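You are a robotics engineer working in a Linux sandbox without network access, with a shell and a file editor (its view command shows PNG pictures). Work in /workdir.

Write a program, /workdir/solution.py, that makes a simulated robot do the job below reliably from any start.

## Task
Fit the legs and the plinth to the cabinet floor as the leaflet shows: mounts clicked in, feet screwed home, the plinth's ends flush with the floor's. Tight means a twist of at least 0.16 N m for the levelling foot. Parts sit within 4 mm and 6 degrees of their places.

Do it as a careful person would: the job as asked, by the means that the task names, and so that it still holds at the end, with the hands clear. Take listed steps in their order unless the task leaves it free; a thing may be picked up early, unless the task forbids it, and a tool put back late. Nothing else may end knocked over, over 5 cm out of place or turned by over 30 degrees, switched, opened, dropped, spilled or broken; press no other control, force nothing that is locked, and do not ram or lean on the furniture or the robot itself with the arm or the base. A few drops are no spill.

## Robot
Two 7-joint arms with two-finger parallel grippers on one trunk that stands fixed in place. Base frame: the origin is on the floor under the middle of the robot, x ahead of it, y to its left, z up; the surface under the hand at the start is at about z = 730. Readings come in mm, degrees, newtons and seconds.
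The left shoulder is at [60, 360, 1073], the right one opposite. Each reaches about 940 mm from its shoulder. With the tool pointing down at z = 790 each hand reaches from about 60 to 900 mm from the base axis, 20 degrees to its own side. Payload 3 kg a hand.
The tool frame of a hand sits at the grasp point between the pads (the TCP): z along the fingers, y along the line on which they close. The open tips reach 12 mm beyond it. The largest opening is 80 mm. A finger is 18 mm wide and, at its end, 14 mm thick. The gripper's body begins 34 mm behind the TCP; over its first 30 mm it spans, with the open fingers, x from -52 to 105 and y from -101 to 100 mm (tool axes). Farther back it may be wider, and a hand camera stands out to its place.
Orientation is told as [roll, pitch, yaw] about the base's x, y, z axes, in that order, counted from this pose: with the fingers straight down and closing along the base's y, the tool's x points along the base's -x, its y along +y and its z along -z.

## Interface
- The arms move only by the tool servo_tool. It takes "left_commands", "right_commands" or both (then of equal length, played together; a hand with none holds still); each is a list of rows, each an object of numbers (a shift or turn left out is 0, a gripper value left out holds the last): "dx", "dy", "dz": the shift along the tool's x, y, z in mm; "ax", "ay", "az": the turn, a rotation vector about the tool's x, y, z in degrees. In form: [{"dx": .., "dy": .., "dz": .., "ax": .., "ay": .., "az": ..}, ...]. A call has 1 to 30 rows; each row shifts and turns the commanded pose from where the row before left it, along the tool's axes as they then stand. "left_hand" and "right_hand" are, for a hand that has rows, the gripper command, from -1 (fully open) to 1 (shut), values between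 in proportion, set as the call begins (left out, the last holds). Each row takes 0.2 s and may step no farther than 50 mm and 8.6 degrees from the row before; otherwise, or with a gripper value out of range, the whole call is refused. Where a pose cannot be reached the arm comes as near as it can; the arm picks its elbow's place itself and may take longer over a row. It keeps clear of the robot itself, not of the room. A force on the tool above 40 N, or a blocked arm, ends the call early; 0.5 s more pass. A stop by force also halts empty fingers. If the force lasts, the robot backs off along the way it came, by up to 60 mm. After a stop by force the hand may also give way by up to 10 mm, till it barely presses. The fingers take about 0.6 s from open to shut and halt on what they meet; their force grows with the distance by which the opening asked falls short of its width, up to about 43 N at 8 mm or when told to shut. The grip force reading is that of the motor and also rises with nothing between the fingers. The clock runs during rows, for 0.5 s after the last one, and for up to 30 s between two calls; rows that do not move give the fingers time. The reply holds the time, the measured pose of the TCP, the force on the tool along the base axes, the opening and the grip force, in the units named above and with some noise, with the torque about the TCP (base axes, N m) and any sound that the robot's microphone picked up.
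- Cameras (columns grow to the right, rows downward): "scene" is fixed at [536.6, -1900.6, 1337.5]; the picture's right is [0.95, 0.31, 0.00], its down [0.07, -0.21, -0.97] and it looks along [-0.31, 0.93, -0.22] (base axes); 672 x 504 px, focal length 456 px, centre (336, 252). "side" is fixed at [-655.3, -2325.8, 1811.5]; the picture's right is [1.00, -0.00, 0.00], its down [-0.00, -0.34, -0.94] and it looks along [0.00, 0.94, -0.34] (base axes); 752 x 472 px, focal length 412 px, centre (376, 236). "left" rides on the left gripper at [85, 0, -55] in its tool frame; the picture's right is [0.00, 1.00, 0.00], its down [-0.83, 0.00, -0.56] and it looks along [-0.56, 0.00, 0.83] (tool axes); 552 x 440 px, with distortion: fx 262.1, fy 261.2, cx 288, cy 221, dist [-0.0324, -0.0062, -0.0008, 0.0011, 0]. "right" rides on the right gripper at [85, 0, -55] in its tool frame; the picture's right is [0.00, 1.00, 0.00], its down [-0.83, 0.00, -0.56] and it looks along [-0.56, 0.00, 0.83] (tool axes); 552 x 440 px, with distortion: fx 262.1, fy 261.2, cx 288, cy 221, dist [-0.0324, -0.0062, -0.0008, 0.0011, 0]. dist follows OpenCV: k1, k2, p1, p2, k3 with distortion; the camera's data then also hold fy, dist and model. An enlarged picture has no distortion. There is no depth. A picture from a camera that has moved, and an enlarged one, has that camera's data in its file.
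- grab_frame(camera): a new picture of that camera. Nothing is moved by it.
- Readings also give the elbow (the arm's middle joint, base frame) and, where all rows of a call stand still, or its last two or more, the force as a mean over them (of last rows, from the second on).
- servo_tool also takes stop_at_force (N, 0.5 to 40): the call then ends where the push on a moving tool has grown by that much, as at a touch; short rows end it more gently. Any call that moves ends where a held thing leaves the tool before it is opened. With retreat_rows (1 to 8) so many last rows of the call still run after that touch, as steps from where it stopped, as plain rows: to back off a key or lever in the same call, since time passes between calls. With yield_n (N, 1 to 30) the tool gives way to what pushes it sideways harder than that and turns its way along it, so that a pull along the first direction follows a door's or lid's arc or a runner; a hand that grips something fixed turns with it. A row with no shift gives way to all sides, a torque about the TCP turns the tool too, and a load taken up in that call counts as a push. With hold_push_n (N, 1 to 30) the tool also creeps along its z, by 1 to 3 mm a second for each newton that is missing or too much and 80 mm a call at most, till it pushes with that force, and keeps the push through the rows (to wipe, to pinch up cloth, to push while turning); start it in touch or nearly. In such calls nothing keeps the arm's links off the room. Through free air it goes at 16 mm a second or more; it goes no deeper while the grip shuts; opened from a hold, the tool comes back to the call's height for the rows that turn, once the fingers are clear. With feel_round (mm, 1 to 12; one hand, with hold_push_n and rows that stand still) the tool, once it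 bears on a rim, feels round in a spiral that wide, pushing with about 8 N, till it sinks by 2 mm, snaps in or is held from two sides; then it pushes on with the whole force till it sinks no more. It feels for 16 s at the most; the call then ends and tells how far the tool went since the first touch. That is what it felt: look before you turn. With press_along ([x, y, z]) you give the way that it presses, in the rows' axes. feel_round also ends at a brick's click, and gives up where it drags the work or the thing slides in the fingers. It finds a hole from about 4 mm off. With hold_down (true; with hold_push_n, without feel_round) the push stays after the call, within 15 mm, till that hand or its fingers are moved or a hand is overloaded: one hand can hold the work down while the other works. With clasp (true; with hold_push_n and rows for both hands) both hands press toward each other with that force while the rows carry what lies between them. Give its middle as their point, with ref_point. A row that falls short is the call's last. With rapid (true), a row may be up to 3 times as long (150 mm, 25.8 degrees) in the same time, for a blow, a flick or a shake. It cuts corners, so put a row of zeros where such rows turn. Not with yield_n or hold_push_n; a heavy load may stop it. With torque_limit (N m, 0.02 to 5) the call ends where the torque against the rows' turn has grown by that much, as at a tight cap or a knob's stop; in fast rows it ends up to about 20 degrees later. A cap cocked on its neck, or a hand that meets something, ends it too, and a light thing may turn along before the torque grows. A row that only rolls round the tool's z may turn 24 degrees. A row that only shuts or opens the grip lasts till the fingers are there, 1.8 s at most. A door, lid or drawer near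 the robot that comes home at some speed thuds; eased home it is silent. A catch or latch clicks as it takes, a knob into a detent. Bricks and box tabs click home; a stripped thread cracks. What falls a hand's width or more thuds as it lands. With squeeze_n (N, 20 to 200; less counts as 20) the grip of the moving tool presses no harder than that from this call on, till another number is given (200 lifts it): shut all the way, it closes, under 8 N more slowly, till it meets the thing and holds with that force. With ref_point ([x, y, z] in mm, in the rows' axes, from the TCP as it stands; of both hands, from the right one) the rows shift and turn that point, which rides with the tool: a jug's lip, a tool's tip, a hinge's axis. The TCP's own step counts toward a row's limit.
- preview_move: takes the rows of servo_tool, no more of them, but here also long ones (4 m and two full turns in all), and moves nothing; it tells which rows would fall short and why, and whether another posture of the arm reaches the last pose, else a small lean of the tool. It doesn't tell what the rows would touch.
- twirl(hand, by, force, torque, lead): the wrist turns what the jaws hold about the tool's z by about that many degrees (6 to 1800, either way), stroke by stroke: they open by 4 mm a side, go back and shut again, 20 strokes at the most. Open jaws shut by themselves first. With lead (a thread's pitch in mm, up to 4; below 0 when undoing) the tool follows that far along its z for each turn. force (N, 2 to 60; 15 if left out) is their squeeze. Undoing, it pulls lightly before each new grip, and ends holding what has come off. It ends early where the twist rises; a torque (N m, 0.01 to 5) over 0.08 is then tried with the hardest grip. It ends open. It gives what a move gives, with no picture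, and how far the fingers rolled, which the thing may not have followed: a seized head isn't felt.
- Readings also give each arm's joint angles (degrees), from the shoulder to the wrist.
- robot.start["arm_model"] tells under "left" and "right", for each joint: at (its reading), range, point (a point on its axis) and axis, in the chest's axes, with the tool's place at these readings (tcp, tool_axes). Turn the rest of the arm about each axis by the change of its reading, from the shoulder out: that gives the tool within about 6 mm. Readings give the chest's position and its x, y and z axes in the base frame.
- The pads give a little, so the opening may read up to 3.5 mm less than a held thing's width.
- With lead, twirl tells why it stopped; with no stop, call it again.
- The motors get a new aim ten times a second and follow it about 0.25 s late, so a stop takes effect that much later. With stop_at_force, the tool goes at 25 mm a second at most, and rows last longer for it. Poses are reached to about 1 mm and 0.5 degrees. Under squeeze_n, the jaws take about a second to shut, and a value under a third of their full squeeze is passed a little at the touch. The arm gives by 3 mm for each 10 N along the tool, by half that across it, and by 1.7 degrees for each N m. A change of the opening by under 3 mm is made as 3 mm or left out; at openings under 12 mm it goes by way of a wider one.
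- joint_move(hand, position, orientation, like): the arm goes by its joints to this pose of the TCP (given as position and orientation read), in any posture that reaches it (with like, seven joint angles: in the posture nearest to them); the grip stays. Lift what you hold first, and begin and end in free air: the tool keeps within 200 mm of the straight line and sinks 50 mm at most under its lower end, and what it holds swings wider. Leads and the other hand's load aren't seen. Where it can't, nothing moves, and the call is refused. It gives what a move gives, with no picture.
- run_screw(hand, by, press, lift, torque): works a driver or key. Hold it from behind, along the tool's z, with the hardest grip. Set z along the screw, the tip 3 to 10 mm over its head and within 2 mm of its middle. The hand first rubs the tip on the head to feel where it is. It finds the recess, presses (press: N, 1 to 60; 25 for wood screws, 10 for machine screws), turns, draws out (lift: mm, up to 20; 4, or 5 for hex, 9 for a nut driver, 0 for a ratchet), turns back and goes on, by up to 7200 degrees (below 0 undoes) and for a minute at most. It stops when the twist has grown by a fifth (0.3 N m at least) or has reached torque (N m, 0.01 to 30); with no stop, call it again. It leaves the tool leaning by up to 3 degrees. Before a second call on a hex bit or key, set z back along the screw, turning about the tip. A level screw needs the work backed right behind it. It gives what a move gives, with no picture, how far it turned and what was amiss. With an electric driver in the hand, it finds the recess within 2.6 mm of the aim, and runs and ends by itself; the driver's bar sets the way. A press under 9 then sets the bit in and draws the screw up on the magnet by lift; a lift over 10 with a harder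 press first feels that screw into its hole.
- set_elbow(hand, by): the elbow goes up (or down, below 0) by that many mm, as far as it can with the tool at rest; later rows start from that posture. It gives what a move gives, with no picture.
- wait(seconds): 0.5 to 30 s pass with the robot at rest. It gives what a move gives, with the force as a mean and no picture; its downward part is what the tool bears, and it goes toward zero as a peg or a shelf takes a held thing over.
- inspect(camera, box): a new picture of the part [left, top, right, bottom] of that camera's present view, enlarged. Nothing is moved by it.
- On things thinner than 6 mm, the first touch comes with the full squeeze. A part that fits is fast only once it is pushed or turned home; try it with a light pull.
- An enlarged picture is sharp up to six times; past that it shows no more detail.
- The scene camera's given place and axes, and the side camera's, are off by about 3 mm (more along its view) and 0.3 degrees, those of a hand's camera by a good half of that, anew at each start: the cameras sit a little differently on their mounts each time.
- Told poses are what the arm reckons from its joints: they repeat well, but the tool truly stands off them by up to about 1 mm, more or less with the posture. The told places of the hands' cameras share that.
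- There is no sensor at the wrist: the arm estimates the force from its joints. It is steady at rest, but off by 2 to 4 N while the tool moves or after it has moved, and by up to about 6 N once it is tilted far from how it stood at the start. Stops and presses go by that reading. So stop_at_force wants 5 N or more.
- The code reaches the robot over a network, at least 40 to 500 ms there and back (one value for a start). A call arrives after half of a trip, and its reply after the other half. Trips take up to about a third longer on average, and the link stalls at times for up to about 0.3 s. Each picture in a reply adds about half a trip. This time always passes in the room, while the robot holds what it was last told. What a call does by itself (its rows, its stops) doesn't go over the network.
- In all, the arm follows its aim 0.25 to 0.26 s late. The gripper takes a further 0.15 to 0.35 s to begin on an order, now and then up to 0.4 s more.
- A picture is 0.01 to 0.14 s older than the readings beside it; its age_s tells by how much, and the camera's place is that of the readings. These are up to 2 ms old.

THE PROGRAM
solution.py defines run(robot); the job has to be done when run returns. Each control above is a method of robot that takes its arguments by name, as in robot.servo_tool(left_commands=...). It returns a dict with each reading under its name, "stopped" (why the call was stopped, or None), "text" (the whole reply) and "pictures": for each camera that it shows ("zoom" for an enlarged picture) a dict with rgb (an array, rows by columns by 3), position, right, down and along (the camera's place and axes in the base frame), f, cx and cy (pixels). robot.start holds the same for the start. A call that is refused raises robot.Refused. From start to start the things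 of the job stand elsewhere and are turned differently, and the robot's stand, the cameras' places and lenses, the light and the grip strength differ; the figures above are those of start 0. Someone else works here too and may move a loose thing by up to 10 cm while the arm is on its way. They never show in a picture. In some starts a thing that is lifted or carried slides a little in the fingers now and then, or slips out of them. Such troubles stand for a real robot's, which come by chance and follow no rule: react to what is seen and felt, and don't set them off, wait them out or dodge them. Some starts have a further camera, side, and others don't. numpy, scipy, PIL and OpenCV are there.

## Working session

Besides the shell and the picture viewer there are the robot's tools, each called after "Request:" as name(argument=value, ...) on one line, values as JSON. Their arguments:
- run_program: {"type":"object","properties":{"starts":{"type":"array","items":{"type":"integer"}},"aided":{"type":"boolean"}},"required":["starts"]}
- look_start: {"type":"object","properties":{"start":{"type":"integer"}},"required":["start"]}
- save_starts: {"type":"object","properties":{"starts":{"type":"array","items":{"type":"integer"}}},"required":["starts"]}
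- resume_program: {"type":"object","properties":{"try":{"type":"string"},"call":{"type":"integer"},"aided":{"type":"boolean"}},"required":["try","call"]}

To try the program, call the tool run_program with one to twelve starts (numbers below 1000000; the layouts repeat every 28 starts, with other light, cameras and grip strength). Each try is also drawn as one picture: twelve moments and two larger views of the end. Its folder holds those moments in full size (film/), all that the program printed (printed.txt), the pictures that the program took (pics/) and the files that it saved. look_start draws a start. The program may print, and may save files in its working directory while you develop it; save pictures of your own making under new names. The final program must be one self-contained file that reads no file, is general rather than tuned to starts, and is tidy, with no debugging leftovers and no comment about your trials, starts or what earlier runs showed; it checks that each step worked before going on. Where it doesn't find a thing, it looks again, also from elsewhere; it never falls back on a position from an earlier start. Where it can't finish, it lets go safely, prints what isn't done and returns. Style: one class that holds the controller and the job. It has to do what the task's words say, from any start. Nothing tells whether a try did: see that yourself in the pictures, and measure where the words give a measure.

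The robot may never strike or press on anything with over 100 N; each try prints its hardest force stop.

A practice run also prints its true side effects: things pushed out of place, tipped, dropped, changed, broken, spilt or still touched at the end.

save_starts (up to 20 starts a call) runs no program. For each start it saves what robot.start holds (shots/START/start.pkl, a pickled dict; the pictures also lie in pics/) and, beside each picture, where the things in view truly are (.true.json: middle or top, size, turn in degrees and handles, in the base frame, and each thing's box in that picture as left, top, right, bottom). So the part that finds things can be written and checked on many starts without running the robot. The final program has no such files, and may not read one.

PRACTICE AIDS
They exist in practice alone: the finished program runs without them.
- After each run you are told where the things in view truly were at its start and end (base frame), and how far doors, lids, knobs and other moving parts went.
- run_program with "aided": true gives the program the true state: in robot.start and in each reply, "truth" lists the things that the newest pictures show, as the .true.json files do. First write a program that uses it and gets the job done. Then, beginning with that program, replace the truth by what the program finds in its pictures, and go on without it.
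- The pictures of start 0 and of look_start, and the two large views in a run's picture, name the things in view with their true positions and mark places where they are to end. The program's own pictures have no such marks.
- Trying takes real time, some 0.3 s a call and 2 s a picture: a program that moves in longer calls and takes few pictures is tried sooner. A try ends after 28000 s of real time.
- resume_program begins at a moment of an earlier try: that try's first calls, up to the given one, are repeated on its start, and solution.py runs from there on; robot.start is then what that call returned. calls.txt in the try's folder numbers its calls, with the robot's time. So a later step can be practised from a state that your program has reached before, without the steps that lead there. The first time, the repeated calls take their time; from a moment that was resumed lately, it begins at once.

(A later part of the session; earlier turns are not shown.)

Request:
run_program(starts=[0,20,25], aided=true)

```text
start 0: the program ran to its end; ended at 614 s after 343 calls; force stops 0; side effects: none; picture: runs/016_start0/film.png
truly, at the start (base frame, mm): cabinet leg middle [787.0, -51.0, 769.0], turned -41.0 degrees; cabinet leg middle [831.0, 137.0, 769.0], turned 18.0 degrees; cabinet leg middle [634.0, -33.0, 769.0], turned 106.0 degrees; cabinet leg middle [891.0, -49.0, 769.0], turned -10.0 degrees; plinth clip middle [471.0, 469.0, 747.0], turned -102.0 degrees; plinth clip middle [392.0, 269.0, 747.0], turned 45.0 degrees; plinth board middle [727.0, 181.0, 778.0], turned -90.0 degrees; leg mount middle [576.0, 581.0, 747.0], turned -27.0 degrees; levelling foot middle [876.0, -164.0, 744.0], turned 160.0 degrees; leg mount middle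 [403.0, 183.0, 747.0], turned 175.0 degrees; levelling foot middle [357.0, -242.0, 744.0], turned 48.0 degrees; leg mount middle [399.0, 384.0, 747.0], turned -74.0 degrees; levelling foot middle [528.0, -266.0, 744.0], turned -128.0 degrees; leg mount middle [688.0, 608.0, 747.0], turned 121.0 degrees; levelling foot middle [419.0, -105.0, 744.0], turned 150.0 degrees; leg board middle [611.0, -125.0, 740.0], turned -90.0 degrees
truly, at the end (base frame, mm): cabinet leg middle [787.0, -51.0, 769.0], turned -41.0 degrees; cabinet leg middle [831.0, 137.0, 769.0], turned 18.0 degrees; cabinet leg middle [634.0, -33.0, 769.0], turned 106.0 degrees; cabinet leg middle [891.0, -49.0, 769.0], turned -10.0 degrees; plinth clip middle [471.0, 469.0, 747.0], turned -102.0 degrees; plinth clip middle [392.0, 269.0, 747.0], turned 45.0 degrees; plinth board middle [727.0, 181.0, 778.0], turned -90.0 degrees; leg mount middle [546.0, 262.0, 763.0], turned -90.0 degrees; levelling foot middle [876.0, -164.0, 744.0], turned 160.0 degrees; leg mount middle [546.0, 38.0, 763.0], turned 90.0 degrees; levelling foot middle [357.0, -242.0, 744.0], turned 48.0 degrees; leg mount middle [399.0, 384.0, 747.0], turned -74.0 degrees; levelling foot middle [528.0, -266.0, 744.0], turned -128.0 degrees; leg mount middle [641.0, 38.0, 763.0], turned 90.0 degrees; levelling foot middle [419.0, -105.0, 744.0], turned 150.0 degrees; cabinet floor middle [586.0, 150.0, 747.0], turned -90.0 degrees
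nt(639,39,748,l177;0.34) mount(542,32,774;0.31)
[  440s] pick mount [542.0, 32.0, 774.0] lean 0 right yaw -179 tilt 0 z 790.2 cost 2.3 real 347
[  454s]   f022 examine mount 0.31 d[-0.2, 0.1, 1.7] r[-0.1, 0.2, -0.3]
[  454s]   f023 examine-all mount 0.49 d[1.9, -0.1, 2.6] r[179.8, 2.1, 2.3]
mount: a mount isn't where it was
[  494s] floor [583.5, 151.9, 756.0] yaw 0.0 lean 0.0 plinth [726.2, 181.2, 736.9] yaw 179.5 lean 0.0
[  494s] clip(472,467,748;0.41) clip(392,269,747;0.39) foot(356,-242,746;0.57) foot(418,-105,745;0.55) foot(527,-266,745;0.58) foot(874,-164,744;0.57) leg(830,140,769;0.41) leg(785,-51,770;0.40) leg(890,-47,769;0.39) leg(529,20,771,l88;0.28) mount(639,39,748,l177;0.34) mount(400,382,748;0.41) mount(541,265,775;0.36) mount(607,374,755;0.23)
[  494s] pick mount [607.0, 374.0, 755.0] lean 0 left yaw -90 tilt 7 z 765.5 cost 1.3 real 385
[  508s]   f024 examine mount 0.19 d[-1.4, 1.7, 0.3] r[-0.1, 0.1, -0.4]
[  508s]   f025 examine-all mount 0.24 d[0.3, -0.5, 4.7] r[114.7, 29.2, 20.2]
mount: a mount isn't where it was
[  546s] floor [583.5, 151.9, 756.0] yaw 0.0 lean 0.0 plinth [726.2, 181.2, 736.9] yaw 179.5 lean 0.0
[  546s] clip(472,467,748;0.41) clip(392,269,747;0.39) foot(356,-242,746;0.57) foot(418,-105,745;0.55) foot(527,-266,745;0.58) foot(874,-164,744;0.57) leg(890,-47,769;0.39) leg(830,140,769;0.41) leg(785,-51,770;0.40) leg(633,-33,769;0.34) mount(642,34,773;0.42) mount(400,382,748;0.41) mount(541,265,775;0.36) mount(538,34,774;0.22)
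[  546s] pick mount [642.0, 34.0, 773.0] lean 0 right yaw -180 tilt 0 z 789.7 cost 6.3 real 422
[  560s]   f026 examine mount 0.40 d[1.6, 1.5, 1.7] r[0.2, -0.1, -0.2]
[  560s]   f027 examine-all mount 0.49 d[3.9, -1.6, 5.4] r[-178.9, -1.6, -4.9]
mount: a mount isn't where it was
[  601s] floor [583.5, 151.9, 756.0] yaw 0.0 lean 0.0 plinth [726.2, 181.2, 736.9] yaw 179.5 lean 0.0
[  601s] clip(472,467,748;0.41) clip(392,269,747;0.39) foot(356,-242,746;0.57) foot(527,-266,745;0.58) foot(874,-164,744;0.57) foot(418,-105,745;0.55) leg(830,140,769;0.41) leg(785,-51,770;0.40) leg(890,-47,769;0.39) leg(633,-33,769;0.34) mount(400,382,748;0.41) mount(541,265,775;0.36) mount(639,40,748,l177;0.28) mount(538,34,774;0.22)
[  601s] pick mount [538.0, 34.0, 774.0] lean 0 left yaw -90 tilt 0 z 790.2 cost 3.3 real 459
[  614s]   f028 examine mount 0.26 d[0.2, -0.4, 0.7] r[-0.0, -0.1, 0.6]
[  614s]   f029 examine-all mount 0.47 d[-0.8, -2.9, 5.1] r[-92.7, 98.0, 50.0]
mount: a mount isn't where it was
gave up at mount

start 20: the program ran to its end; ended at 616 s after 351 calls; force stops 0; side effects: lg mount3 is still touched; picture: runs/016_start20/film.png
truly, at the start (base frame, mm): cabinet leg middle [904.0, -201.0, 769.0], turned -90.0 degrees; cabinet leg middle [842.0, -41.0, 769.0], turned 73.0 degrees; cabinet leg middle [779.0, -184.0, 769.0], turned -37.0 degrees; cabinet leg middle [423.0, -252.0, 769.0], turned -112.0 degrees; plinth clip middle [495.0, 289.0, 747.0], turned -149.0 degrees; plinth clip middle [519.0, 196.0, 747.0], turned 169.0 degrees; plinth board middle [718.0, -56.0, 778.0], turned -89.0 degrees; leg mount middle [615.0, 414.0, 747.0], turned 27.0 degrees; levelling foot middle [454.0, -178.0, 744.0], turned 106.0 degrees; leg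 mount middle [390.0, -81.0, 747.0], turned 23.0 degrees; levelling foot middle [597.0, -493.0, 744.0], turned 48.0 degrees; leg mount middle [433.0, 148.0, 747.0], turned -25.0 degrees; levelling foot middle [825.0, -332.0, 744.0], turned 83.0 degrees; leg mount middle [824.0, 32.0, 747.0], turned 88.0 degrees; levelling foot middle [501.0, -431.0, 746.0], turned -3.0 degrees; cabinet floor middle [586.0, -50.0, 747.0], turned -90.0 degrees
truly, at the end (base frame, mm): cabinet leg middle [904.0, -201.0, 769.0], turned -90.0 degrees; cabinet leg middle [842.0, -41.0, 769.0], turned 73.0 degrees; cabinet leg middle [779.0, -184.0, 769.0], turned -37.0 degrees; cabinet leg middle [423.0, -252.0, 769.0], turned -112.0 degrees; plinth clip middle [495.0, 289.0, 747.0], turned -149.0 degrees; plinth clip middle [519.0, 196.0, 747.0], turned 169.0 degrees; plinth board middle [721.0, -56.0, 779.0], turned -89.0 degrees; leg mount middle [451.0, -194.0, 807.0], turned -90.0 degrees; levelling foot middle [454.0, -178.0, 744.0], turned 106.0 degrees; leg mount middle [622.0, -39.0, 760.0], turned 154.0 degrees; levelling foot middle [597.0, -493.0, 744.0], turned 48.0 degrees; leg mount middle [546.0, -193.0, 807.0], turned -90.0 degrees; levelling foot middle [825.0, -332.0, 744.0], turned 83.0 degrees; leg mount middle [351.0, 142.0, 747.0], turned 91.0 degrees; levelling foot middle [501.0, -431.0, 746.0], turned -3.0 degrees; cabinet floor middle [491.0, -84.0, 778.0], turned -90.0 degrees
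truly, parts that move: way bar (green end pushed in: it drives in; red: o slides from -5 (shut) to 5 (open) mm: 5 at the start, 5 to 5 on the way, 5 at the end
.8, 1.7, -1.5] gap 80.0 ['head pan, tilt: [-3.4, 48.1]']
[  570s]   servo_tool right [703.6, -395.6, 1088.1] F[0.3, 1.6, -0.6] gap 80.0 ['head pan, tilt: [-3.4, 48.1]']
[  574s]   servo_tool right [329.5, -561.0, 1119.6] F[2.0, 1.4, -0.1] gap 80.0 ['head pan, tilt: [-3.4, 48.1]']
[  578s]   servo_tool left [349.7, 504.2, 1078.6] F[0.5, 0.8, 0.8] gap 80.0 ['head pan, tilt: [-3.4, 48.1]']
[  580s]   servo_tool left [348.6, 204.2, 1078.6] F[0.5, -1.5, 1.3] gap 80.0 ['head pan, tilt: [-3.4, 48.1]']
[  586s]   servo_tool left [703.0, 204.5, 1087.9] F[-0.9, 0.5, -0.8] gap 80.0 ['head pan, tilt: [-3.4, 48.1]']
[  589s]   servo_tool left [702.9, 504.9, 1088.4] F[-0.4, -0.1, 0.3] gap 80.0 ['head pan, tilt: [-3.4, 48.1]']
[  589s] floor [586.3, -49.3, 756.0] yaw 0.0 lean 0.0 plinth [719.5, -54.3, 735.6] yaw 0.7 lean 0.0
[  589s] clip(496,288,747;0.39) clip(519,194,748;0.41) foot(598,-492,744;0.57) foot(827,-331,744;0.55) foot(455,-178,745;0.43) foot(499,-431,747,l39;0.33) leg(905,-200,770;0.43) leg(843,-39,770;0.45) leg(780,-183,769;0.42) leg(422,-251,770;0.40) mount(348,-146,749;0.44) mount(252,-149,748;0.41) mount(353,140,749,l27;0.35) mount(962,98,750;0.25)
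[  589s] pick mount [348.0, -146.0, 749.0] lean 0 left yaw -90 tilt 7 z 759.8 cost 2.7 real 478
[  603s]   servo_tool left [348.2, -146.4, 824.2] F[-0.9, 1.3, -0.4] gap 80.0 ['head pan, tilt: [-3.4, 48.1]']
[  603s]   f027 examine mount 0.93 d[1.4, -0.1, 4.9] r[0.2, 0.1, 0.7]
[  604s]   servo_tool left [349.7, -146.4, 829.3] F[-0.8, 1.2, -0.6] gap 43.9 ['head pan, tilt: [-3.4, 48.1]']
[  606s]   servo_tool left [348.9, -146.0, 794.7] F[-2.1, -0.7, 0.5] gap 43.9 ['head pan, tilt: [-3.4, 48.1]']
[  607s]   servo_tool left [349.4, -146.1, 764.6] F[-1.6, 0.9, 0.8] gap 43.9 ['head pan, tilt: [-3.4, 48.1]']
[  610s]   servo_tool left [349.6, -146.4, 765.0] F[-0.8, 0.7, 1.4] gap 30.0 ['head pan, tilt: [-3.4, 48.1]']
[  611s]   servo_tool left [349.9, -146.4, 804.1] F[-0.4, -0.8, -3.4] gap 30.0 ['head pan, tilt: [-3.4, 48.1]']
[  613s]   servo_tool left [395.2, -194.5, 991.8] F[0.5, -0.4, -3.6] gap 30.0 ['head pan, tilt: [-3.4, 48.1]']
[  613s]   f028 pegs [0.42 0.72] mount 0.75 d[1.2, 4.5, -3.4] r[2.8, 33.6, 83.7]
[  616s]   servo_tool left [546.4, -190.6, 818.9] F[0.2, 0.6, -3.8] gap 30.0 ['head pan, tilt: [-3.4, 48.1]']
[  616s]   f029 held mount 0.88 d[0.2, -1.8, -0.5] r[-6.9, -0.1, 0.0]
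[  616s]   f030 seat floor 0.16 d[-0.2, -0.2, 0.8] r[-0.0, -0.0, -0.0]
mount: the seat for a mount wasn't seen
gave up at mount

start 25: the program ran to its end; ended at 1406 s after 721 calls; force stops 0; side effects: none; picture: runs/016_start25/film.png
truly, at the start (base frame, mm): cabinet leg middle [905.0, -324.0, 769.0], turned -49.0 degrees; cabinet leg middle [336.0, -301.0, 769.0], turned 24.0 degrees; cabinet leg middle [603.0, -571.0, 769.0], turned 165.0 degrees; cabinet leg middle [374.0, -166.0, 769.0], turned 176.0 degrees; plinth clip middle [594.0, 274.0, 747.0], turned 46.0 degrees; plinth clip middle [373.0, 118.0, 747.0], turned 108.0 degrees; plinth board middle [741.0, -159.0, 778.0], turned -87.0 degrees; leg mount middle [483.0, 63.0, 747.0], turned 176.0 degrees; levelling foot middle [612.0, -510.0, 746.0], turned 32.0 degrees; leg mount middle [721.0, 277.0, 747.0], turned 136.0 degrees; levelling foot middle [842.0, -397.0, 744.0], turned -112.0 degrees; leg mount middle [845.0, -125.0, 747.0], turned -166.0 degrees; levelling foot middle [399.0, -91.0, 744.0], turned 30.0 degrees; leg mount middle [704.0, 58.0, 754.0], turned 97.0 degrees; levelling foot middle [488.0, -591.0, 744.0], turned 31.0 degrees; mount board middle [661.0, 135.0, 739.0], turned -90.0 degrees
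truly, at the end (base frame, mm): cabinet leg middle [905.0, -324.0, 769.0], turned -49.0 degrees; cabinet leg middle [336.0, -301.0, 769.0], turned 24.0 degrees; cabinet leg middle [603.0, -571.0, 769.0], turned 165.0 degrees; cabinet leg middle [374.0, -166.0, 769.0], turned 176.0 degrees; plinth clip middle [594.0, 274.0, 747.0], turned 46.0 degrees; plinth clip middle [373.0, 118.0, 747.0], turned 108.0 degrees; plinth board middle [741.0, -159.0, 778.0], turned -87.0 degrees; leg mount middle [641.0, -262.0, 763.0], turned 90.0 degrees; levelling foot middle [612.0, -510.0, 746.0], turned 32.0 degrees; leg mount middle [493.0, 234.0, 747.0], turned 90.0 degrees; levelling foot middle [842.0, -397.0, 744.0], turned -112.0 degrees; leg mount middle [314.0, -26.0, 747.0], turned 60.0 degrees; levelling foot middle [399.0, -91.0, 744.0], turned 30.0 degrees; leg mount middle [495.0, 101.0, 747.0], turned 90.0 degrees; levelling foot middle [488.0, -591.0, 744.0], turned 31.0 degrees; mount board middle [661.0, 135.0, 739.0], turned -90.0 degrees
0.88 d[0.0, 0.1, -0.4] r[0.0, 0.0, 0.0]
[ 1166s] pick mount [314.0, -29.0, 747.0] lean 0 left yaw -30 tilt 0 z 758.1 cost 0.4 real 855
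[ 1173s]   f097 examine mount 0.93 d[-0.1, 0.3, 0.3] r[-0.1, 0.1, 0.0]
[ 1185s]   f098 held mount 0.94 d[0.4, 0.6, 0.8] r[-0.0, 0.2, 0.0]
[ 1196s]   f099 examine mount 0.93 d[-1.3, -0.2, 0.1] r[0.1, 0.1, -0.0]
[ 1196s] pick mount [496.0, 98.0, 747.0] lean 0 left yaw -90 tilt 0 z 758.1 cost 0.4 real 874
[ 1203s]   f100 examine mount 0.86 d[-0.0, 0.7, 0.6] r[-0.1, 0.1, -0.0]
[ 1215s]   f101 held mount 0.90 d[0.7, -0.9, 1.0] r[0.0, -0.5, -0.1]
[ 1226s]   f102 examine mount 0.87 d[0.1, 0.7, -0.0] r[-0.2, 0.1, 0.2]
[ 1226s] pick mount [494.0, 232.0, 747.0] lean 0 left yaw -90 tilt 0 z 758.1 cost 0.4 real 893
[ 1232s]   f103 examine mount 0.88 d[0.1, 0.3, 0.7] r[-0.1, -0.0, 0.0]
[ 1244s]   f104 held mount 0.89 d[0.3, 0.2, 0.7] r[0.1, 0.4, 0.0]
[ 1255s]   f105 examine mount 0.87 d[-0.1, -0.1, -0.3] r[0.1, -0.0, 0.0]
[ 1255s] pick mount [314.0, -28.0, 747.0] lean 0 left yaw -30 tilt 0 z 758.1 cost 0.4 real 911
[ 1262s]   f106 examine mount 0.94 d[-0.6, -0.1, 0.4] r[-0.1, 0.1, -0.0]
[ 1274s]   f107 held mount 0.94 d[0.2, 1.2, -0.1] r[0.1, 0.3, 0.1]
[ 1285s]   f108 examine mount 0.93 d[-0.3, -0.5, 0.2] r[-0.2, 0.0, -0.0]
[ 1285s] pick mount [496.0, 97.0, 747.0] lean 0 left yaw -90 tilt 0 z 758.1 cost 0.4 real 931
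[ 1293s]   f109 examine mount 0.87 d[-0.4, 0.7, 0.6] r[-0.1, 0.1, -0.0]
[ 1305s]   f110 held mount 0.90 d[0.4, -0.6, 0.3] r[-0.1, 0.4, 0.0]
[ 1316s]   f111 examine mount 0.86 d[0.0, 0.1, -0.0] r[0.0, 0.2, 0.1]
[ 1316s] pick mount [494.0, 232.0, 747.0] lean 0 left yaw -90 tilt 0 z 758.1 cost 0.4 real 951
[ 1322s]   f112 examine mount 0.88 d[0.1, 0.4, 0.5] r[-0.1, -0.0, 0.0]
[ 1334s]   f113 held mount 0.90 d[0.4, 0.4, 0.2] r[-0.2, 0.3, 0.1]
[ 1345s]   f114 examine mount 0.88 d[-0.0, -0.1, -0.0] r[0.1, 0.1, -0.1]
[ 1345s] pick mount [315.0, -28.0, 747.0] lean 0 left yaw -30 tilt 0 z 758.1 cost 0.4 real 971
[ 1352s]   f115 examine mount 0.93 d[-0.0, 0.1, 0.4] r[-0.1, 0.2, 0.0]
[ 1365s]   f116 held mount 0.92 d[-0.4, 0.6, 0.3] r[-0.1, 0.4, 0.0]
[ 1375s]   f117 examine mount 0.93 d[-0.0, 0.4, -0.1] r[-0.1, 0.0, 0.0]
[ 1375s] pick mount [496.0, 97.0, 747.0] lean 0 left yaw -90 tilt 0 z 758.1 cost 0.4 real 993
[ 1383s]   f118 examine mount 0.87 d[-0.3, 0.7, 1.1] r[-0.1, 0.1, 0.0]
[ 1395s]   f119 held mount 0.90 d[0.0, 0.8, 0.8] r[0.1, 0.4, -0.0]
[ 1405s]   f120 examine mount 0.87 d[0.4, 0.1, -0.0] r[-0.1, 0.2, 0.1]
gave up at mount
```

```bash
cd /workdir && for s in 0 20 25; do echo "=== $s"; grep -v "head pan" runs/016_start$s/printed.txt | cut -c1-260 | head -60; done
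```

```text
=== 0
[   40s] floor [583.5, 151.9, 756.0] yaw 0.0 lean 0.0 plinth [726.2, 181.2, 736.9] yaw 179.5 lean 0.0
[   40s] clip(472,467,748;0.41) clip(392,269,747;0.39) foot(527,-266,745;0.58) foot(356,-242,746;0.57) foot(874,-164,744;0.57) foot(418,-105,745;0.55) leg(830,140,769;0.41) leg(785,-51,770;0.40) leg(890,-47,769;0.39) leg(597,392,748,l90;0.25) mount(403,182,748
[   40s] pick mount [403.0, 182.0, 748.0] lean 0 right yaw 174 tilt 0 z 759.0 cost 0.5 real 47
[   64s]   f001 examine mount 0.91 d[-1.6, 1.2, -1.5] r[0.4, 0.1, 0.8]
[   76s]   f002 pegs [0.24 0.58] mount 0.68 d[-0.7, -2.5, 0.6] r[4.5, -29.8, 84.6]
[   80s]   f003 held mount 0.87 d[-0.3, 0.3, -0.7] r[-0.1, 0.1, -0.0]
[   80s]   f004 seat floor 0.97 d[1.8, -1.4, -0.4] r[0.0, -0.0, -0.0]
[   85s] touch at 0.52 (rim 10.6)
[   87s]   servo_tool right [546.2, 38.7, 776.1] F[-7.5, -3.8, 29.6] gap 29.2 ['heard: snap']
[   87s] pressed [ 0.65  0.53 -0.68]
mount: the arm fell short
[  129s] floor [583.5, 151.9, 756.0] yaw 0.0 lean 0.0 plinth [726.2, 181.2, 736.9] yaw 179.5 lean 0.0
[  129s] clip(472,467,748;0.41) clip(392,269,747;0.39) foot(356,-242,746;0.57) foot(418,-105,745;0.55) foot(527,-266,745;0.58) foot(874,-164,744;0.57) leg(890,-47,769;0.39) leg(830,140,769;0.41) leg(785,-51,770;0.40) leg(633,-33,769;0.36) mount(400,382,748;0.4
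[  129s] pick mount [577.0, 580.0, 749.0] lean 0 left yaw -28 tilt 0 z 764.9 cost 1.8 real 107
[  143s]   f005 examine mount 0.92 d[-1.0, 0.2, -1.6] r[-0.0, 0.0, 0.7]
[  157s]   f006 pegs [0.38 0.68] mount 0.75 d[1.4, 3.3, -6.0] r[5.6, 30.3, 84.3]
[  161s]   f007 held mount 0.95 d[-1.2, -0.6, -5.5] r[0.7, 0.0, -0.1]
[  161s]   f008 seat floor 0.85 d[1.2, -1.5, 0.4] r[-0.0, 0.0, -0.1]
[  165s] touch at 9.34 (rim 10.6)
[  168s]   servo_tool left [546.5, 262.5, 783.7] F[-9.8, 4.6, 29.4] gap 29.0 ['heard: snap']
[  168s] poke [0 0] [ 0.38 -0.3   0.1 ]
[  170s] pressed [ 0.38 -0.3   0.  ]
mount: the arm fell short
[  212s] floor [583.5, 151.9, 756.0] yaw 0.0 lean 0.0 plinth [726.2, 181.2, 736.9] yaw 179.5 lean 0.0
[  212s] clip(472,467,748;0.41) clip(392,269,747;0.39) foot(356,-242,746;0.57) foot(874,-164,744;0.57) foot(527,-266,745;0.58) foot(418,-105,745;0.55) leg(830,140,769;0.41) leg(785,-51,770;0.40) leg(890,-47,769;0.39) leg(633,-33,769;0.36) mount(542,265,775;0.4
[  212s] pick mount [538.0, 34.0, 774.0] lean 0 right yaw -0 tilt 0 z 790.3 cost 1.9 real 174
[  229s]   f009 examine mount 0.37 d[2.1, 1.0, 0.0] r[0.0, -0.1, 0.2]
[  229s]   f010 examine-all mount 0.47 d[-2.9, -0.0, 2.7] r[24.8, 17.8, 92.5]
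mount: a mount isn't where it was
[  267s] floor [583.5, 151.9, 756.0] yaw 0.0 lean 0.0 plinth [726.2, 181.2, 736.9] yaw 179.5 lean 0.0
[  267s] clip(472,467,748;0.41) clip(392,269,747;0.39) foot(874,-164,744;0.57) foot(527,-266,745;0.58) foot(356,-242,746;0.57) foot(418,-105,745;0.55) leg(785,-51,770;0.40) leg(830,140,769;0.41) leg(890,-47,769;0.39) leg(703,366,745,l91;0.25) mount(542,265,775
[  267s] pick mount [542.0, 265.0, 775.0] lean 0 left yaw 1 tilt 0 z 785.4 cost 0.5 real 214
[  283s]   f011 examine mount 0.37 d[-0.4, -1.5, -0.1] r[0.3, -0.1, -0.5]
[  283s]   f012 examine-all mount 0.45 d[0.1, -1.5, -3.1] r[-3.6, 5.8, -2.0]
mount: a mount isn't where it was
[  320s] floor [583.5, 151.9, 756.0] yaw 0.0 lean 0.0 plinth [726.2, 181.2, 736.9] yaw 179.5 lean 0.0
[  320s] clip(472,467,748;0.41) clip(392,269,747;0.39) foot(356,-242,746;0.57) foot(418,-105,745;0.55) foot(527,-266,745;0.58) foot(874,-164,744;0.57) leg(890,-47,769;0.39) leg(785,-51,770;0.40) leg(830,140,769;0.41) leg(633,-33,769;0.36) mount(400,382,748;0.4
[  320s] pick mount [540.0, 32.0, 774.0] lean 0 right yaw 179 tilt 0 z 790.6 cost 2.0 real 253
[  333s]   f013 examine mount 0.33 d[2.5, -0.5, 2.7] r[0.1, 0.0, 0.5]
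[  333s]   f014 examine-all mount 0.53 d[4.9, -0.7, 4.3] r[179.8, -0.9, 5.5]
[  333s] pick mount [689.0, 607.0, 748.0] lean 0 left yaw -60 tilt 0 z 764.4 cost 2.1 real 261
[  344s]   f015 examine mount 0.89 d[-1.8, 0.3, -1.2] r[0.0, -0.0, 0.7]
[  359s]   f016 pegs [0.16 0.72] mount 0.79 d[0.8, 1.9, 0.8] r[4.8, 29.6, 84.4]
[  365s]   f017 held mount 0.90 d[-1.3, -0.8, 0.3] r[-0.2, -0.1, -0.1]
[  373s]   f018 examine mount 0.89 d[-0.6, 0.6, 0.1] r[0.2, 0.1, -0.0]
[  373s] pick mount [682.0, 608.0, 747.0] lean 0 left yaw 0 tilt 0 z 763.6 cost 1.8 real 290
[  378s]   f019 examine mount 0.89 d[2.0, -1.2, -0.4] r[-0.0, 0.1, -0.0]
[  391s]   f020 held mount 0.92 d[-0.1, -0.6, 0.8] r[0.0, -0.0, 0.3]
[  391s]   f021 seat floor 0.99 d[2.8, -3.1, 0.4] r[0.0, -0.0, -0.1]
[  396s] touch at 0.92 (rim 10.6)
[  399s]   servo_tool left [641.5, 37.5, 778.4] F[-12.5, 6.8, 30.1] gap 29.2 ['heard: snap']
[  399s] pressed [ 0.21  0.07 -0.18]
mount: the arm fell short
[  440s] floor [583.5, 151.9, 756.0] yaw 0.0 lean 0.0 plinth [726.2, 181.2, 736.9] yaw 179.5 lean 0.0
[  440s] clip(472,467,748;0.41) clip(392,269,747;0.39) foot(356,-242,746;0.57) foot(874,-164,744;0.57) foot(527,-266,745;0.58) foot(418,-105,745;0.55) leg(830,140,769;0.41) leg(785,-51,770;0.40) leg(890,-47,769;0.39) leg(633,-33,769;0.36) mount(400,382,748;0.4
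[  440s] pick mount [542.0, 32.0, 774.0] lean 0 right yaw -179 tilt 0 z 790.2 cost 2.3 real 347
[  454s]   f022 examine mount 0.31 d[-0.2, 0.1, 1.7] r[-0.1, 0.2, -0.3]
[  454s]   f023 examine-all mount 0.49 d[1.9, -0.1, 2.6] r[179.8, 2.1, 2.3]
mount: a mount isn't where it was
[  494s] floor [583.5, 151.9, 756.0] yaw 0.0 lean 0.0 plinth [726.2, 181.2, 736.9] yaw 179.5 lean 0.0
=== 20
[   40s] floor [586.3, -49.3, 756.0] yaw 0.0 lean 0.0 plinth [719.5, -54.3, 735.6] yaw 0.7 lean 0.0
[   40s] clip(519,194,748;0.41) clip(496,288,747;0.39) foot(598,-492,744;0.57) foot(827,-331,744;0.55) foot(455,-178,745;0.43) foot(499,-431,747,l39;0.34) leg(843,-39,770;0.45) leg(905,-200,770;0.43) leg(780,-183,769;0.42) leg(422,-251,770;0.40) mount(826,34,7
[   40s] pick mount [432.0, 147.0, 748.0] lean 0 right yaw 158 tilt 0 z 758.9 cost 0.5 real 49
[   63s]   f001 examine mount 0.86 d[1.2, 0.8, -1.0] r[0.2, -0.1, -3.2]
[   74s]   f002 pegs [0.45 0.59] mount 0.82 d[-1.0, -2.6, -0.8] r[8.4, -32.6, 82.8]
mount: the mount's pegs weren't seen
[  125s] floor [586.3, -49.3, 756.0] yaw 0.0 lean 0.0 plinth [719.5, -54.3, 735.6] yaw 0.7 lean 0.0
[  125s] clip(496,288,747;0.39) clip(519,194,748;0.41) foot(827,-331,744;0.55) foot(598,-492,744;0.57) foot(455,-178,745;0.43) foot(499,-431,747,l39;0.34) leg(905,-200,770;0.43) leg(843,-39,770;0.45) leg(780,-183,769;0.42) leg(422,-251,770;0.40) mount(826,34,7
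[  125s] pick mount [414.0, 195.0, 749.0] lean 0 right yaw 100 tilt 0 z 759.7 cost 0.8 real 106
[  142s]   f003 examine mount 0.88 d[0.1, 0.9, -2.0] r[-0.2, -0.0, -0.2]
[  153s]   f004 pegs [0.65 0.34] mount 0.87 d[-0.7, -0.5, 2.1] r[-0.0, 0.1, -0.1]
[  157s]   f005 held mount 0.76 d[0.8, 0.2, -0.1] r[0.1, 2.3, 0.1]
[  157s]   f006 seat floor 0.97 d[-1.4, -0.4, 0.8] r[0.0, 0.0, -0.1]
[  162s] touch at 0.09 (rim 10.6)
[  165s] pressed [ 0.52  0.27 -2.01]
mount: the arm fell short
[  206s] floor [586.3, -49.3, 756.0] yaw 0.0 lean 0.0 plinth [719.5, -54.3, 735.6] yaw 0.7 lean 0.0
[  206s] clip(496,288,747;0.39) clip(519,194,748;0.41) foot(598,-492,744;0.57) foot(827,-331,744;0.55) foot(455,-178,745;0.43) foot(499,-431,747,l39;0.34) leg(843,-39,770;0.45) leg(780,-183,769;0.42) leg(422,-251,770;0.40) leg(905,-200,770;0.43) mount(826,34,7
[  206s] pick mount [389.0, -81.0, 747.0] lean 0 left yaw -69 tilt 7 z 758.0 cost 1.7 real 173
[  220s]   f007 examine mount 0.92 d[0.7, -1.6, 2.5] r[-0.1, -0.2, 1.4]
[  231s]   f008 pegs [0.54 0.21] mount 0.65 d[0.4, -1.5, -2.3] r[1.3, 0.0, 0.7]
[  235s]   f009 held mount 0.90 d[1.6, 1.0, 3.3] r[0.1, -7.5, 0.2]
[  242s]   f010 held mount 0.90 d[1.8, 0.3, 0.1] r[0.0, 0.1, 0.1]
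[  242s]   f011 seat floor 0.80 d[0.2, -1.8, 3.9] r[-0.0, -0.0, -0.2]
mount: the arm fell short
mount: the arm fell short
[  282s] floor [586.3, -49.3, 756.0] yaw 0.0 lean 0.0 plinth [719.5, -54.3, 735.6] yaw 0.7 lean 0.0
[  282s] clip(496,288,747;0.39) clip(519,194,748;0.41) foot(598,-492,744;0.57) foot(827,-331,744;0.55) foot(455,-178,745;0.43) foot(499,-431,747,l39;0.34) leg(843,-39,770;0.45) leg(780,-183,769;0.42) leg(905,-200,770;0.43) leg(422,-251,770;0.40) mount(826,34,7
[  282s] pick mount [645.0, -166.0, 773.0] lean 0 right yaw -180 tilt 7 z 783.8 cost 1.8 real 240
[  294s]   f012 examine mount 0.34 d[1.1, -0.1, 2.7] r[0.2, 0.1, -0.6]
[  294s]   f013 examine-all mount 0.45 d[-1.3, -1.6, 2.9] r[-141.1, 30.0, 84.8]
mount: a mount isn't where it was
[  334s] floor [586.3, -49.3, 756.0] yaw 0.0 lean 0.0 plinth [719.5, -54.3, 735.6] yaw 0.7 lean 0.0
[  334s] clip(496,288,747;0.39) clip(519,194,748;0.41) foot(598,-492,744;0.57) foot(827,-331,744;0.55) foot(455,-178,745;0.43) foot(637,-156,744;0.36) leg(905,-200,770;0.43) leg(843,-39,770;0.45) leg(780,-183,769;0.42) leg(422,-251,770;0.40) mount(826,34,747;0
[  334s] pick mount [616.0, 414.0, 749.0] lean 0 left yaw 30 tilt 7 z 759.3 cost 2.7 real 281
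[  351s]   f014 examine mount 0.89 d[-0.4, -0.3, -0.3] r[-0.2, 0.0, -3.6]
[  364s]   f015 pegs [0.63 0.32] mount 0.83 d[-1.4, 0.5, -1.5] r[0.3, -0.2, -0.3]
[  368s]   f016 held mount 0.93 d[0.3, 2.0, 0.3] r[0.2, -0.1, -0.1]
[  368s]   f017 seat floor 0.78 d[-0.5, 0.4, 0.6] r[0.0, 0.0, -0.1]
[  372s] touch at 0.62 (rim 10.6)
[  375s] pressed [ 0.97 -0.82 -0.78]
mount: the arm fell short
[  416s] floor [586.3, -49.3, 756.0] yaw 0.0 lean 0.0 plinth [719.5, -54.3, 735.6] yaw 0.7 lean 0.0
[  416s] clip(519,194,748;0.41) clip(496,288,747;0.39) foot(598,-492,744;0.57) foot(827,-331,744;0.55) foot(455,-178,745;0.43) foot(636,-166,745;0.35) leg(843,-39,770;0.45) leg(780,-183,769;0.42) leg(422,-251,770;0.40) leg(905,-200,770;0.43) mount(826,34,747;0
[  416s] pick mount [718.0, 296.0, 754.0] lean 0 left yaw 0 tilt 7 z 768.3 cost 3.4 real 347
[  432s]   f018 examine mount 0.23 d[-3.1, -2.8, 0.0] r[0.0, 0.2, -0.6]
[  432s]   f019 examine-all mount 0.20 d[0.2, -1.4, 3.9] r[0.1, -158.1, -85.3]
mount: a mount isn't where it was
[  469s] floor [586.3, -49.3, 756.0] yaw 0.0 lean 0.0 plinth [719.5, -54.3, 735.6] yaw 0.7 lean 0.0
[  469s] clip(496,288,747;0.39) clip(519,194,748;0.41) foot(598,-492,744;0.57) foot(827,-331,744;0.55) foot(455,-178,745;0.43) foot(499,-431,747,l39;0.33) leg(843,-39,770;0.45) leg(780,-183,769;0.42) leg(905,-200,770;0.43) leg(422,-251,770;0.40) mount(826,34,7
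[  469s] pick mount [648.0, -168.0, 774.0] lean 0 right yaw 90 tilt 0 z 790.1 cost 3.2 real 388
[  482s]   f020 examine mount 0.41 d[0.5, 0.6, -0.1] r[-0.1, -0.2, -0.3]
[  482s]   f021 examine-all mount 0.55 d[-1.4, -3.3, 0.5] r[178.4, 0.4, 4.8]
[  482s] pick mount [826.0, 34.0, 747.0] lean 0 left yaw 178 tilt 30 z 761.0 cost 7.8 real 395
[  493s]   f022 examine mount 0.93 d[-1.2, -0.6, 0.4] r[0.3, 0.1, -0.4]
[  506s]   f023 held mount 0.92 d[-0.1, 0.2, 0.3] r[0.3, 0.5, 0.1]
[  514s]   f024 examine mount 0.86 d[-0.1, -0.3, -0.0] r[0.3, -0.2, 0.2]
[  514s] pick mount [647.0, -172.0, 774.0] lean 177 right yaw 90 tilt 7 z 788.2 cost 14.7 real 423
[  530s]   f025 examine mount 0.60 d[-1.2, -0.5, -2.8] r[1.7, -0.8, 0.0]
[  530s]   f026 examine-all mount 0.63 d[-1.3, -0.8, -2.8] r[2.0, 2.0, -0.0]
=== 25
[   54s] floor [588.5, -151.4, 756.0] yaw -0.1 lean 0.0 plinth [752.4, -157.7, 737.0] yaw 3.0 lean 0.0
[   54s] clip(374,118,748;0.41) clip(594,274,748;0.37) foot(842,-395,745;0.61) foot(401,-92,744;0.56) foot(486,-590,745;0.47) foot(611,-507,746,l37;0.28) leg(337,-304,770;0.49) leg(375,-169,770;0.45) leg(905,-324,772;0.43) leg(603,-569,771;0.31) mount(846,-123
[   54s] pick mount [485.0, 63.0, 748.0] lean 0 right yaw 88 tilt 0 z 758.5 cost 0.5 real 49
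[   77s]   f001 examine mount 0.86 d[-0.1, 0.3, 1.1] r[0.2, -0.2, -1.7]
[   92s]   f002 pegs [0.64 0.29] mount 0.84 d[2.8, -4.1, -0.3] r[-0.1, -0.4, -0.1]
[   97s]   f003 held mount 0.85 d[-1.9, -1.1, 1.6] r[-0.2, 0.2, -0.3]
[   97s]   f004 seat floor 0.98 d[-2.3, 0.4, 2.5] r[0.0, -0.0, -0.2]
[  104s] touch at -0.27 (rim 10.6)
[  106s]   servo_tool right [642.4, -261.4, 773.0] F[-10.1, -1.6, 31.1] gap 30.0 ['heard: snap']
[  106s] pressed [-0.14  0.84 -1.37]
mount: the arm fell short
[  159s] floor [588.5, -151.4, 756.0] yaw -0.1 lean 0.0 plinth [752.4, -157.7, 737.0] yaw 3.0 lean 0.0
[  159s] clip(374,118,748;0.41) clip(594,274,748;0.37) foot(842,-395,745;0.61) foot(401,-92,744;0.56) foot(491,-596,747,l38;0.55) foot(611,-507,746,l37;0.28) leg(337,-304,770;0.49) leg(905,-324,772;0.43) leg(375,-169,770;0.45) leg(947,41,745,l90;0.27) mount(84
[  159s] pick mount [644.0, -262.0, 773.0] lean 0 right yaw -179 tilt 7 z 784.1 cost 2.3 real 118
[  177s]   f005 examine mount 0.44 d[0.6, 0.5, -0.1] r[-0.7, 0.0, -0.8]
[  177s]   f006 examine-all mount 0.48 d[-0.8, 1.0, -3.9] r[-0.3, 2.5, -0.9]
mount: a mount isn't where it was
[  230s] floor [588.5, -151.4, 756.0] yaw -0.1 lean 0.0 plinth [752.4, -157.7, 737.0] yaw 3.0 lean 0.0
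[  230s] clip(374,118,748;0.41) clip(594,274,748;0.37) foot(401,-92,744;0.56) foot(842,-395,745;0.61) foot(488,-594,746;0.49) foot(642,-273,749,l39;0.32) leg(337,-304,770;0.49) leg(375,-169,770;0.45) leg(905,-324,772;0.43) leg(603,-569,770;0.32) mount(846,-123
[  230s] pick mount [846.0, -123.0, 749.0] lean 0 right yaw -167 tilt 15 z 762.5 cost 3.5 real 170
[  251s]   f007 examine mount 0.81 d[-2.0, -0.2, -0.9] r[-0.1, 0.6, 0.5]
[  269s]   f008 held mount 0.88 d[0.7, -1.9, 2.4] r[-0.1, -0.1, -0.2]
[  280s]   f009 examine mount 0.87 d[-0.6, -0.1, 0.1] r[0.1, 0.1, 0.1]
[  280s] pick mount [706.0, 58.0, 755.0] lean 0 left yaw -83 tilt 0 z 765.7 cost 1.2 real 203
[  292s]   f010 examine mount 0.91 d[-0.6, -2.5, 0.2] r[0.0, 0.1, -0.8]
[  307s]   f011 held mount 0.90 d[0.3, 0.7, 0.2] r[0.2, -0.2, -0.0]
[  318s]   f012 examine mount 0.88 d[0.1, 0.1, 1.1] r[-0.1, -0.2, 0.1]
[  318s] pick mount [722.0, 278.0, 748.0] lean 0 left yaw -43 tilt 8 z 764.4 cost 2.3 real 229
[  324s]   f013 examine mount 0.90 d[1.2, -2.8, -0.2] r[0.0, -0.0, -0.4]
[  340s]   f014 held mount 0.90 d[0.5, -0.3, 1.5] r[-0.1, 0.2, 0.2]
[  350s]   f015 examine mount 0.87 d[-0.1, 0.0, -0.3] r[-0.1, -0.1, -0.1]
[  350s] pick mount [314.0, -28.0, 747.0] lean 0 left yaw -30 tilt 0 z 758.1 cost 0.5 real 254
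[  359s]   f016 examine mount 0.94 d[-1.2, -2.4, 0.2] r[-0.0, 0.1, 0.2]
[  371s]   f017 held mount 0.93 d[0.4, 0.7, 0.4] r[-0.1, 0.0, 0.1]
[  382s]   f018 examine mount 0.93 d[-0.5, 0.1, 0.1] r[0.1, 0.2, 0.0]
[  382s] pick mount [496.0, 97.0, 747.0] lean 0 left yaw -90 tilt 0 z 758.1 cost 0.4 real 276
[  389s]   f019 examine mount 0.87 d[0.1, 0.8, 0.6] r[-0.1, 0.0, 0.0]
[  402s]   f020 held mount 0.91 d[0.6, 0.1, 0.2] r[-0.0, -0.1, -0.1]
[  412s]   f021 examine mount 0.88 d[-0.1, -0.1, 0.7] r[-0.2, 0.1, 0.1]
[  412s] pick mount [494.0, 232.0, 747.0] lean 0 left yaw -90 tilt 0 z 758.1 cost 0.4 real 298
[  419s]   f022 examine mount 0.88 d[-0.1, 0.8, 0.7] r[-0.0, -0.0, -0.0]
[  431s]   f023 held mount 0.91 d[0.6, 0.3, 0.2] r[0.1, 0.5, 0.1]
[  442s]   f024 examine mount 0.88 d[-0.0, 0.5, -0.1] r[-0.0, 0.0, 0.0]
[  442s] pick mount [314.0, -29.0, 747.0] lean 0 left yaw -30 tilt 0 z 758.1 cost 0.4 real 319
[  450s]   f025 examine mount 0.93 d[0.1, 0.2, 0.1] r[-0.1, 0.1, 0.0]
[  462s]   f026 held mount 0.94 d[-0.3, 0.7, 0.7] r[0.1, 0.5, -0.0]
[  473s]   f027 examine mount 0.92 d[0.0, -0.1, 0.1] r[-0.1, 0.2, 0.0]
[  473s] pick mount [497.0, 97.0, 747.0] lean 0 left yaw -90 tilt 0 z 758.1 cost 0.4 real 342
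[  480s]   f028 examine mount 0.87 d[-0.3, 0.7, 0.8] r[-0.1, 0.1, -0.0]
[  492s]   f029 held mount 0.89 d[0.8, 0.7, 0.8] r[0.2, 0.5, -0.0]
[  503s]   f030 examine mount 0.87 d[-0.5, -0.2, 0.6] r[-0.2, -0.1, 0.1]
[  503s] pick mount [494.0, 232.0, 747.0] lean 0 left yaw -90 tilt 0 z 758.1 cost 0.4 real 363
[  510s]   f031 examine mount 0.88 d[-0.0, 0.3, 0.6] r[-0.0, -0.0, -0.0]
[  522s]   f032 held mount 0.89 d[0.5, -0.1, 0.6] r[-0.2, -0.4, -0.0]
[  533s]   f033 examine mount 0.88 d[-0.2, 0.3, -0.1] r[0.0, 0.1, 0.1]
[  533s] pick mount [313.0, -29.0, 747.0] lean 0 left yaw -30 tilt 0 z 758.1 cost 0.4 real 384
[  540s]   f034 examine mount 0.94 d[-0.0, 0.3, 0.3] r[-0.1, 0.1, -0.0]
[  553s]   f035 held mount 0.91 d[0.5, 0.7, 1.0] r[-0.1, -0.4, 0.0]
[  563s]   f036 examine mount 0.94 d[-0.2, 0.0, -0.2] r[0.1, 0.1, -0.0]
[  563s] pick mount [496.0, 97.0, 747.0] lean 0 left yaw -90 tilt 0 z 758.1 cost 0.4 real 403
```

View /workdir/runs/016_start20/film.png

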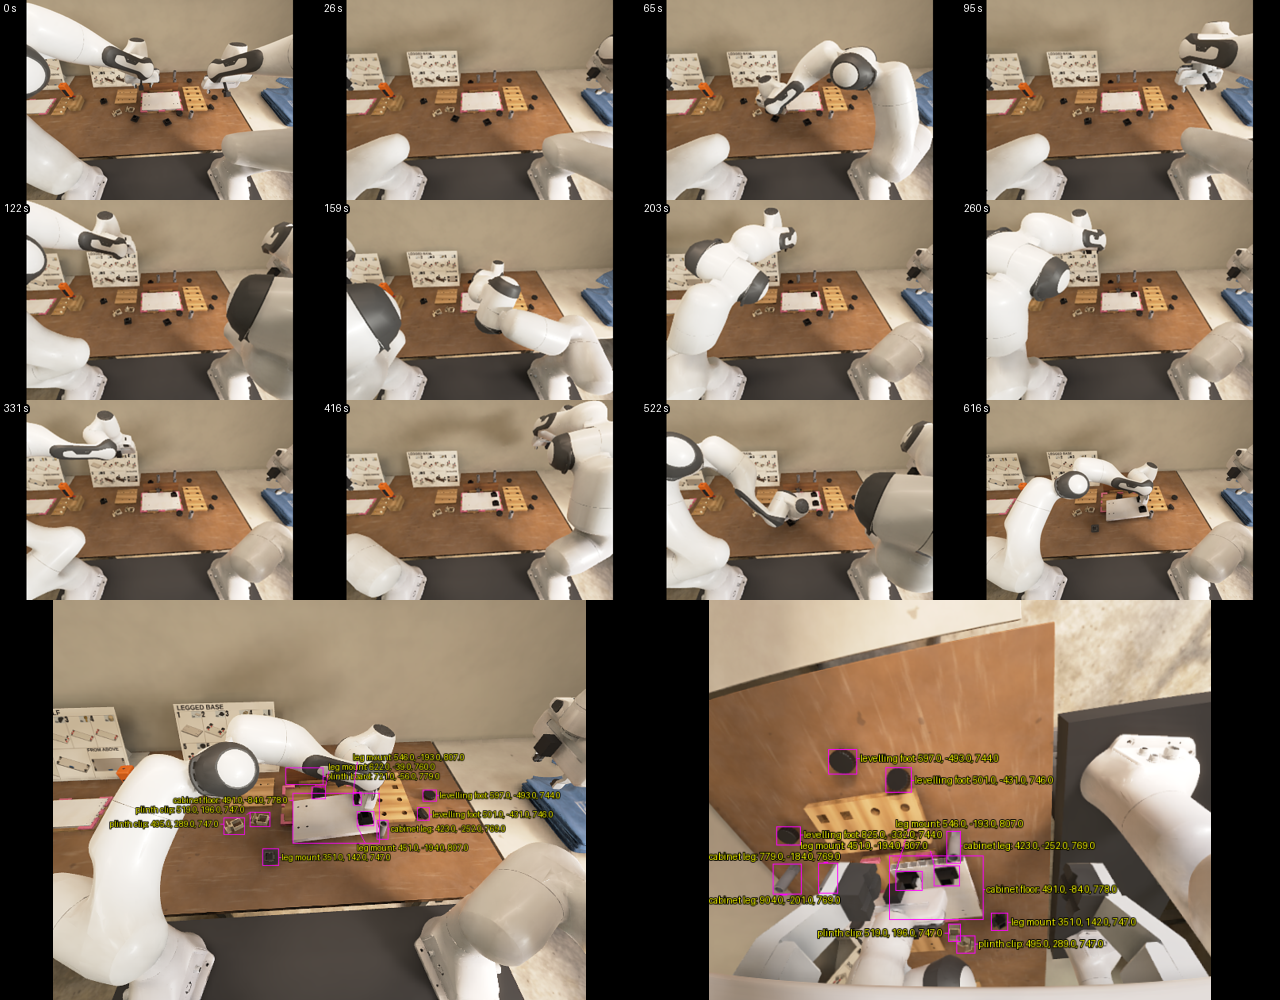

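```bash
cd /workdir && sed -e "s/'head pan, tilt: [^']*'//" runs/016_start20/printed.txt | cut -c1-200 | awk '/f006 seat/{p=1} p{print; n++} n>14{exit}'; echo; sed -e "s/'head pan, tilt: [^']*'//" runs/016_start20/printed.txt | cut -c1-200 | awk '/f007 examine/{p=1} p{print; n++} n>26{exit}'; cat runs/016_start20/calls.txt | sed -n 60,80p | cut -c1-200
```

```text
[  157s]   f006 seat floor 0.97 d[-1.4, -0.4, 0.8] r[0.0, 0.0, -0.1]
[  159s]   servo_tool right [638.0, -161.6, 788.8] F[-0.2, 1.6, 1.5] gap 30.0 []
[  162s]   servo_tool right [638.5, -161.4, 774.5] F[-1.0, 1.1, 2.2] gap 30.0 []
[  162s] touch at 0.09 (rim 10.6)
[  165s]   servo_tool right [639.0, -161.6, 772.4] F[-8.6, 1.3, 30.3] gap 30.0 [, 'heard: snap']
[  165s] pressed [ 0.52  0.27 -2.01]
[  168s]   servo_tool right [639.3, -161.7, 772.4] F[-1.0, 2.9, -1.1] gap 40.0 []
[  169s]   servo_tool right [638.0, -161.1, 823.5] F[-1.2, 1.9, -2.7] gap 40.0 []
mount: the arm fell short
[  171s]   servo_tool right [638.0, -161.5, 950.7] F[-0.8, 2.5, -2.3] gap 40.0 []
[  175s]   servo_tool right [419.2, -504.4, 1079.2] F[2.3, 2.2, -1.8] gap 80.0 []
[  178s]   servo_tool right [419.3, -204.8, 1078.6] F[4.3, 1.3, -1.6] gap 80.0 []
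[  184s]   servo_tool right [773.3, -205.8, 1088.1] F[-2.0, 2.1, -1.6] gap 80.0 []
[  186s]   servo_tool right [772.8, -505.0, 1088.9] F[-1.1, 2.5, -0.5] gap 80.0 []
[  190s]   servo_tool right [329.5, -560.0, 1120.5] F[0.4, 2.0, -1.0] gap 80.0 []

[  220s]   f007 examine mount 0.92 d[0.7, -1.6, 2.5] r[-0.1, -0.2, 1.4]
[  221s]   servo_tool left [389.6, -83.6, 823.0] F[0.0, 0.3, 0.6] gap 43.9 []
[  222s]   servo_tool left [390.1, -83.6, 788.3] F[-0.8, 0.6, -0.1] gap 43.9 []
[  224s]   servo_tool left [389.9, -84.6, 758.4] F[0.4, 0.4, 1.7] gap 43.9 []
[  226s]   servo_tool left [389.8, -84.5, 758.1] F[-0.8, 1.5, 3.6] gap 30.0 []
[  228s]   servo_tool left [390.3, -84.2, 797.8] F[1.1, -0.7, -1.0] gap 30.0 []
[  231s]   servo_tool left [393.6, -194.7, 991.2] F[-1.1, 0.6, -0.3] gap 30.0 []
[  231s]   f008 pegs [0.54 0.21] mount 0.65 d[0.4, -1.5, -2.3] r[1.3, 0.0, 0.7]
[  235s]   servo_tool left [611.4, -161.5, 818.7] F[1.2, 0.3, -0.5] gap 30.0 []
[  235s]   f009 held mount 0.90 d[1.6, 1.0, 3.3] r[0.1, -7.5, 0.2]
[  242s]   servo_tool left [670.5, -160.8, 816.1] F[-0.4, 1.5, -0.2] gap 30.0 []
[  242s]   f010 held mount 0.90 d[1.8, 0.3, 0.1] r[0.0, 0.1, 0.1]
[  242s]   f011 seat floor 0.80 d[0.2, -1.8, 3.9] r[-0.0, -0.0, -0.2]
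[  244s]   servo_tool left [645.0, -161.7, 808.5] F[2.2, 8.4, 30.8] gap 30.0 []
mount: the arm fell short
[  246s]   servo_tool left [642.1, -164.6, 930.6] F[1.2, -1.7, 0.4] gap 30.0 []
mount: the arm fell short
[  247s]   servo_tool left [641.7, -164.6, 949.2] F[-0.3, -0.5, -1.2] gap 30.0 []
[  252s]   servo_tool left [394.3, 450.3, 1079.7] F[0.3, 1.1, 0.7] gap 80.0 [, 'heard: thud']
[  254s]   servo_tool left [394.5, 149.6, 1079.1] F[0.5, 0.5, -2.4] gap 80.0 []
[  260s]   servo_tool left [748.4, 149.5, 1089.0] F[0.0, 0.7, -0.2] gap 80.0 []
[  263s]   servo_tool left [748.7, 450.4, 1089.4] F[-0.7, -0.9, -0.1] gap 80.0 []
[  267s]   servo_tool left [329.5, 560.0, 1120.4] F[-0.2, 0.9, 0.0] gap 80.0 []
[  270s]   servo_tool right [394.6, -449.7, 1078.6] F[2.5, 2.0, -1.6] gap 80.0 []
[  273s]   servo_tool right [394.0, -149.5, 1079.6] F[1.6, 1.8, -2.1] gap 80.0 []
[  279s]   servo_tool right [748.3, -150.1, 1089.7] F[-2.0, 2.2, -0.7] gap 80.0 []
[  282s]   servo_tool right [746.4, -449.5, 1087.3] F[1.1, 1.0, -1.9] gap 80.0 []
60 110.3 s preview_move
61 113.5 s servo_tool
62 113.5 s grab_frame
63 113.6 s preview_move
64 116.0 s servo_tool
65 116.0 s grab_frame
66 116.1 s preview_move
67 122.1 s servo_tool
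68 122.2 s grab_frame
69 122.3 s preview_move
70 125.4 s servo_tool
71 125.4 s grab_frame
72 133.4 s preview_move
73 137.2 s servo_tool
74 137.2 s preview_move
75 142.2 s servo_tool
76 142.2 s inspect
77 143.6 s servo_tool
78 145.0 s servo_tool
79 147.0 s servo_tool
80 149.1 s servo_tool
```

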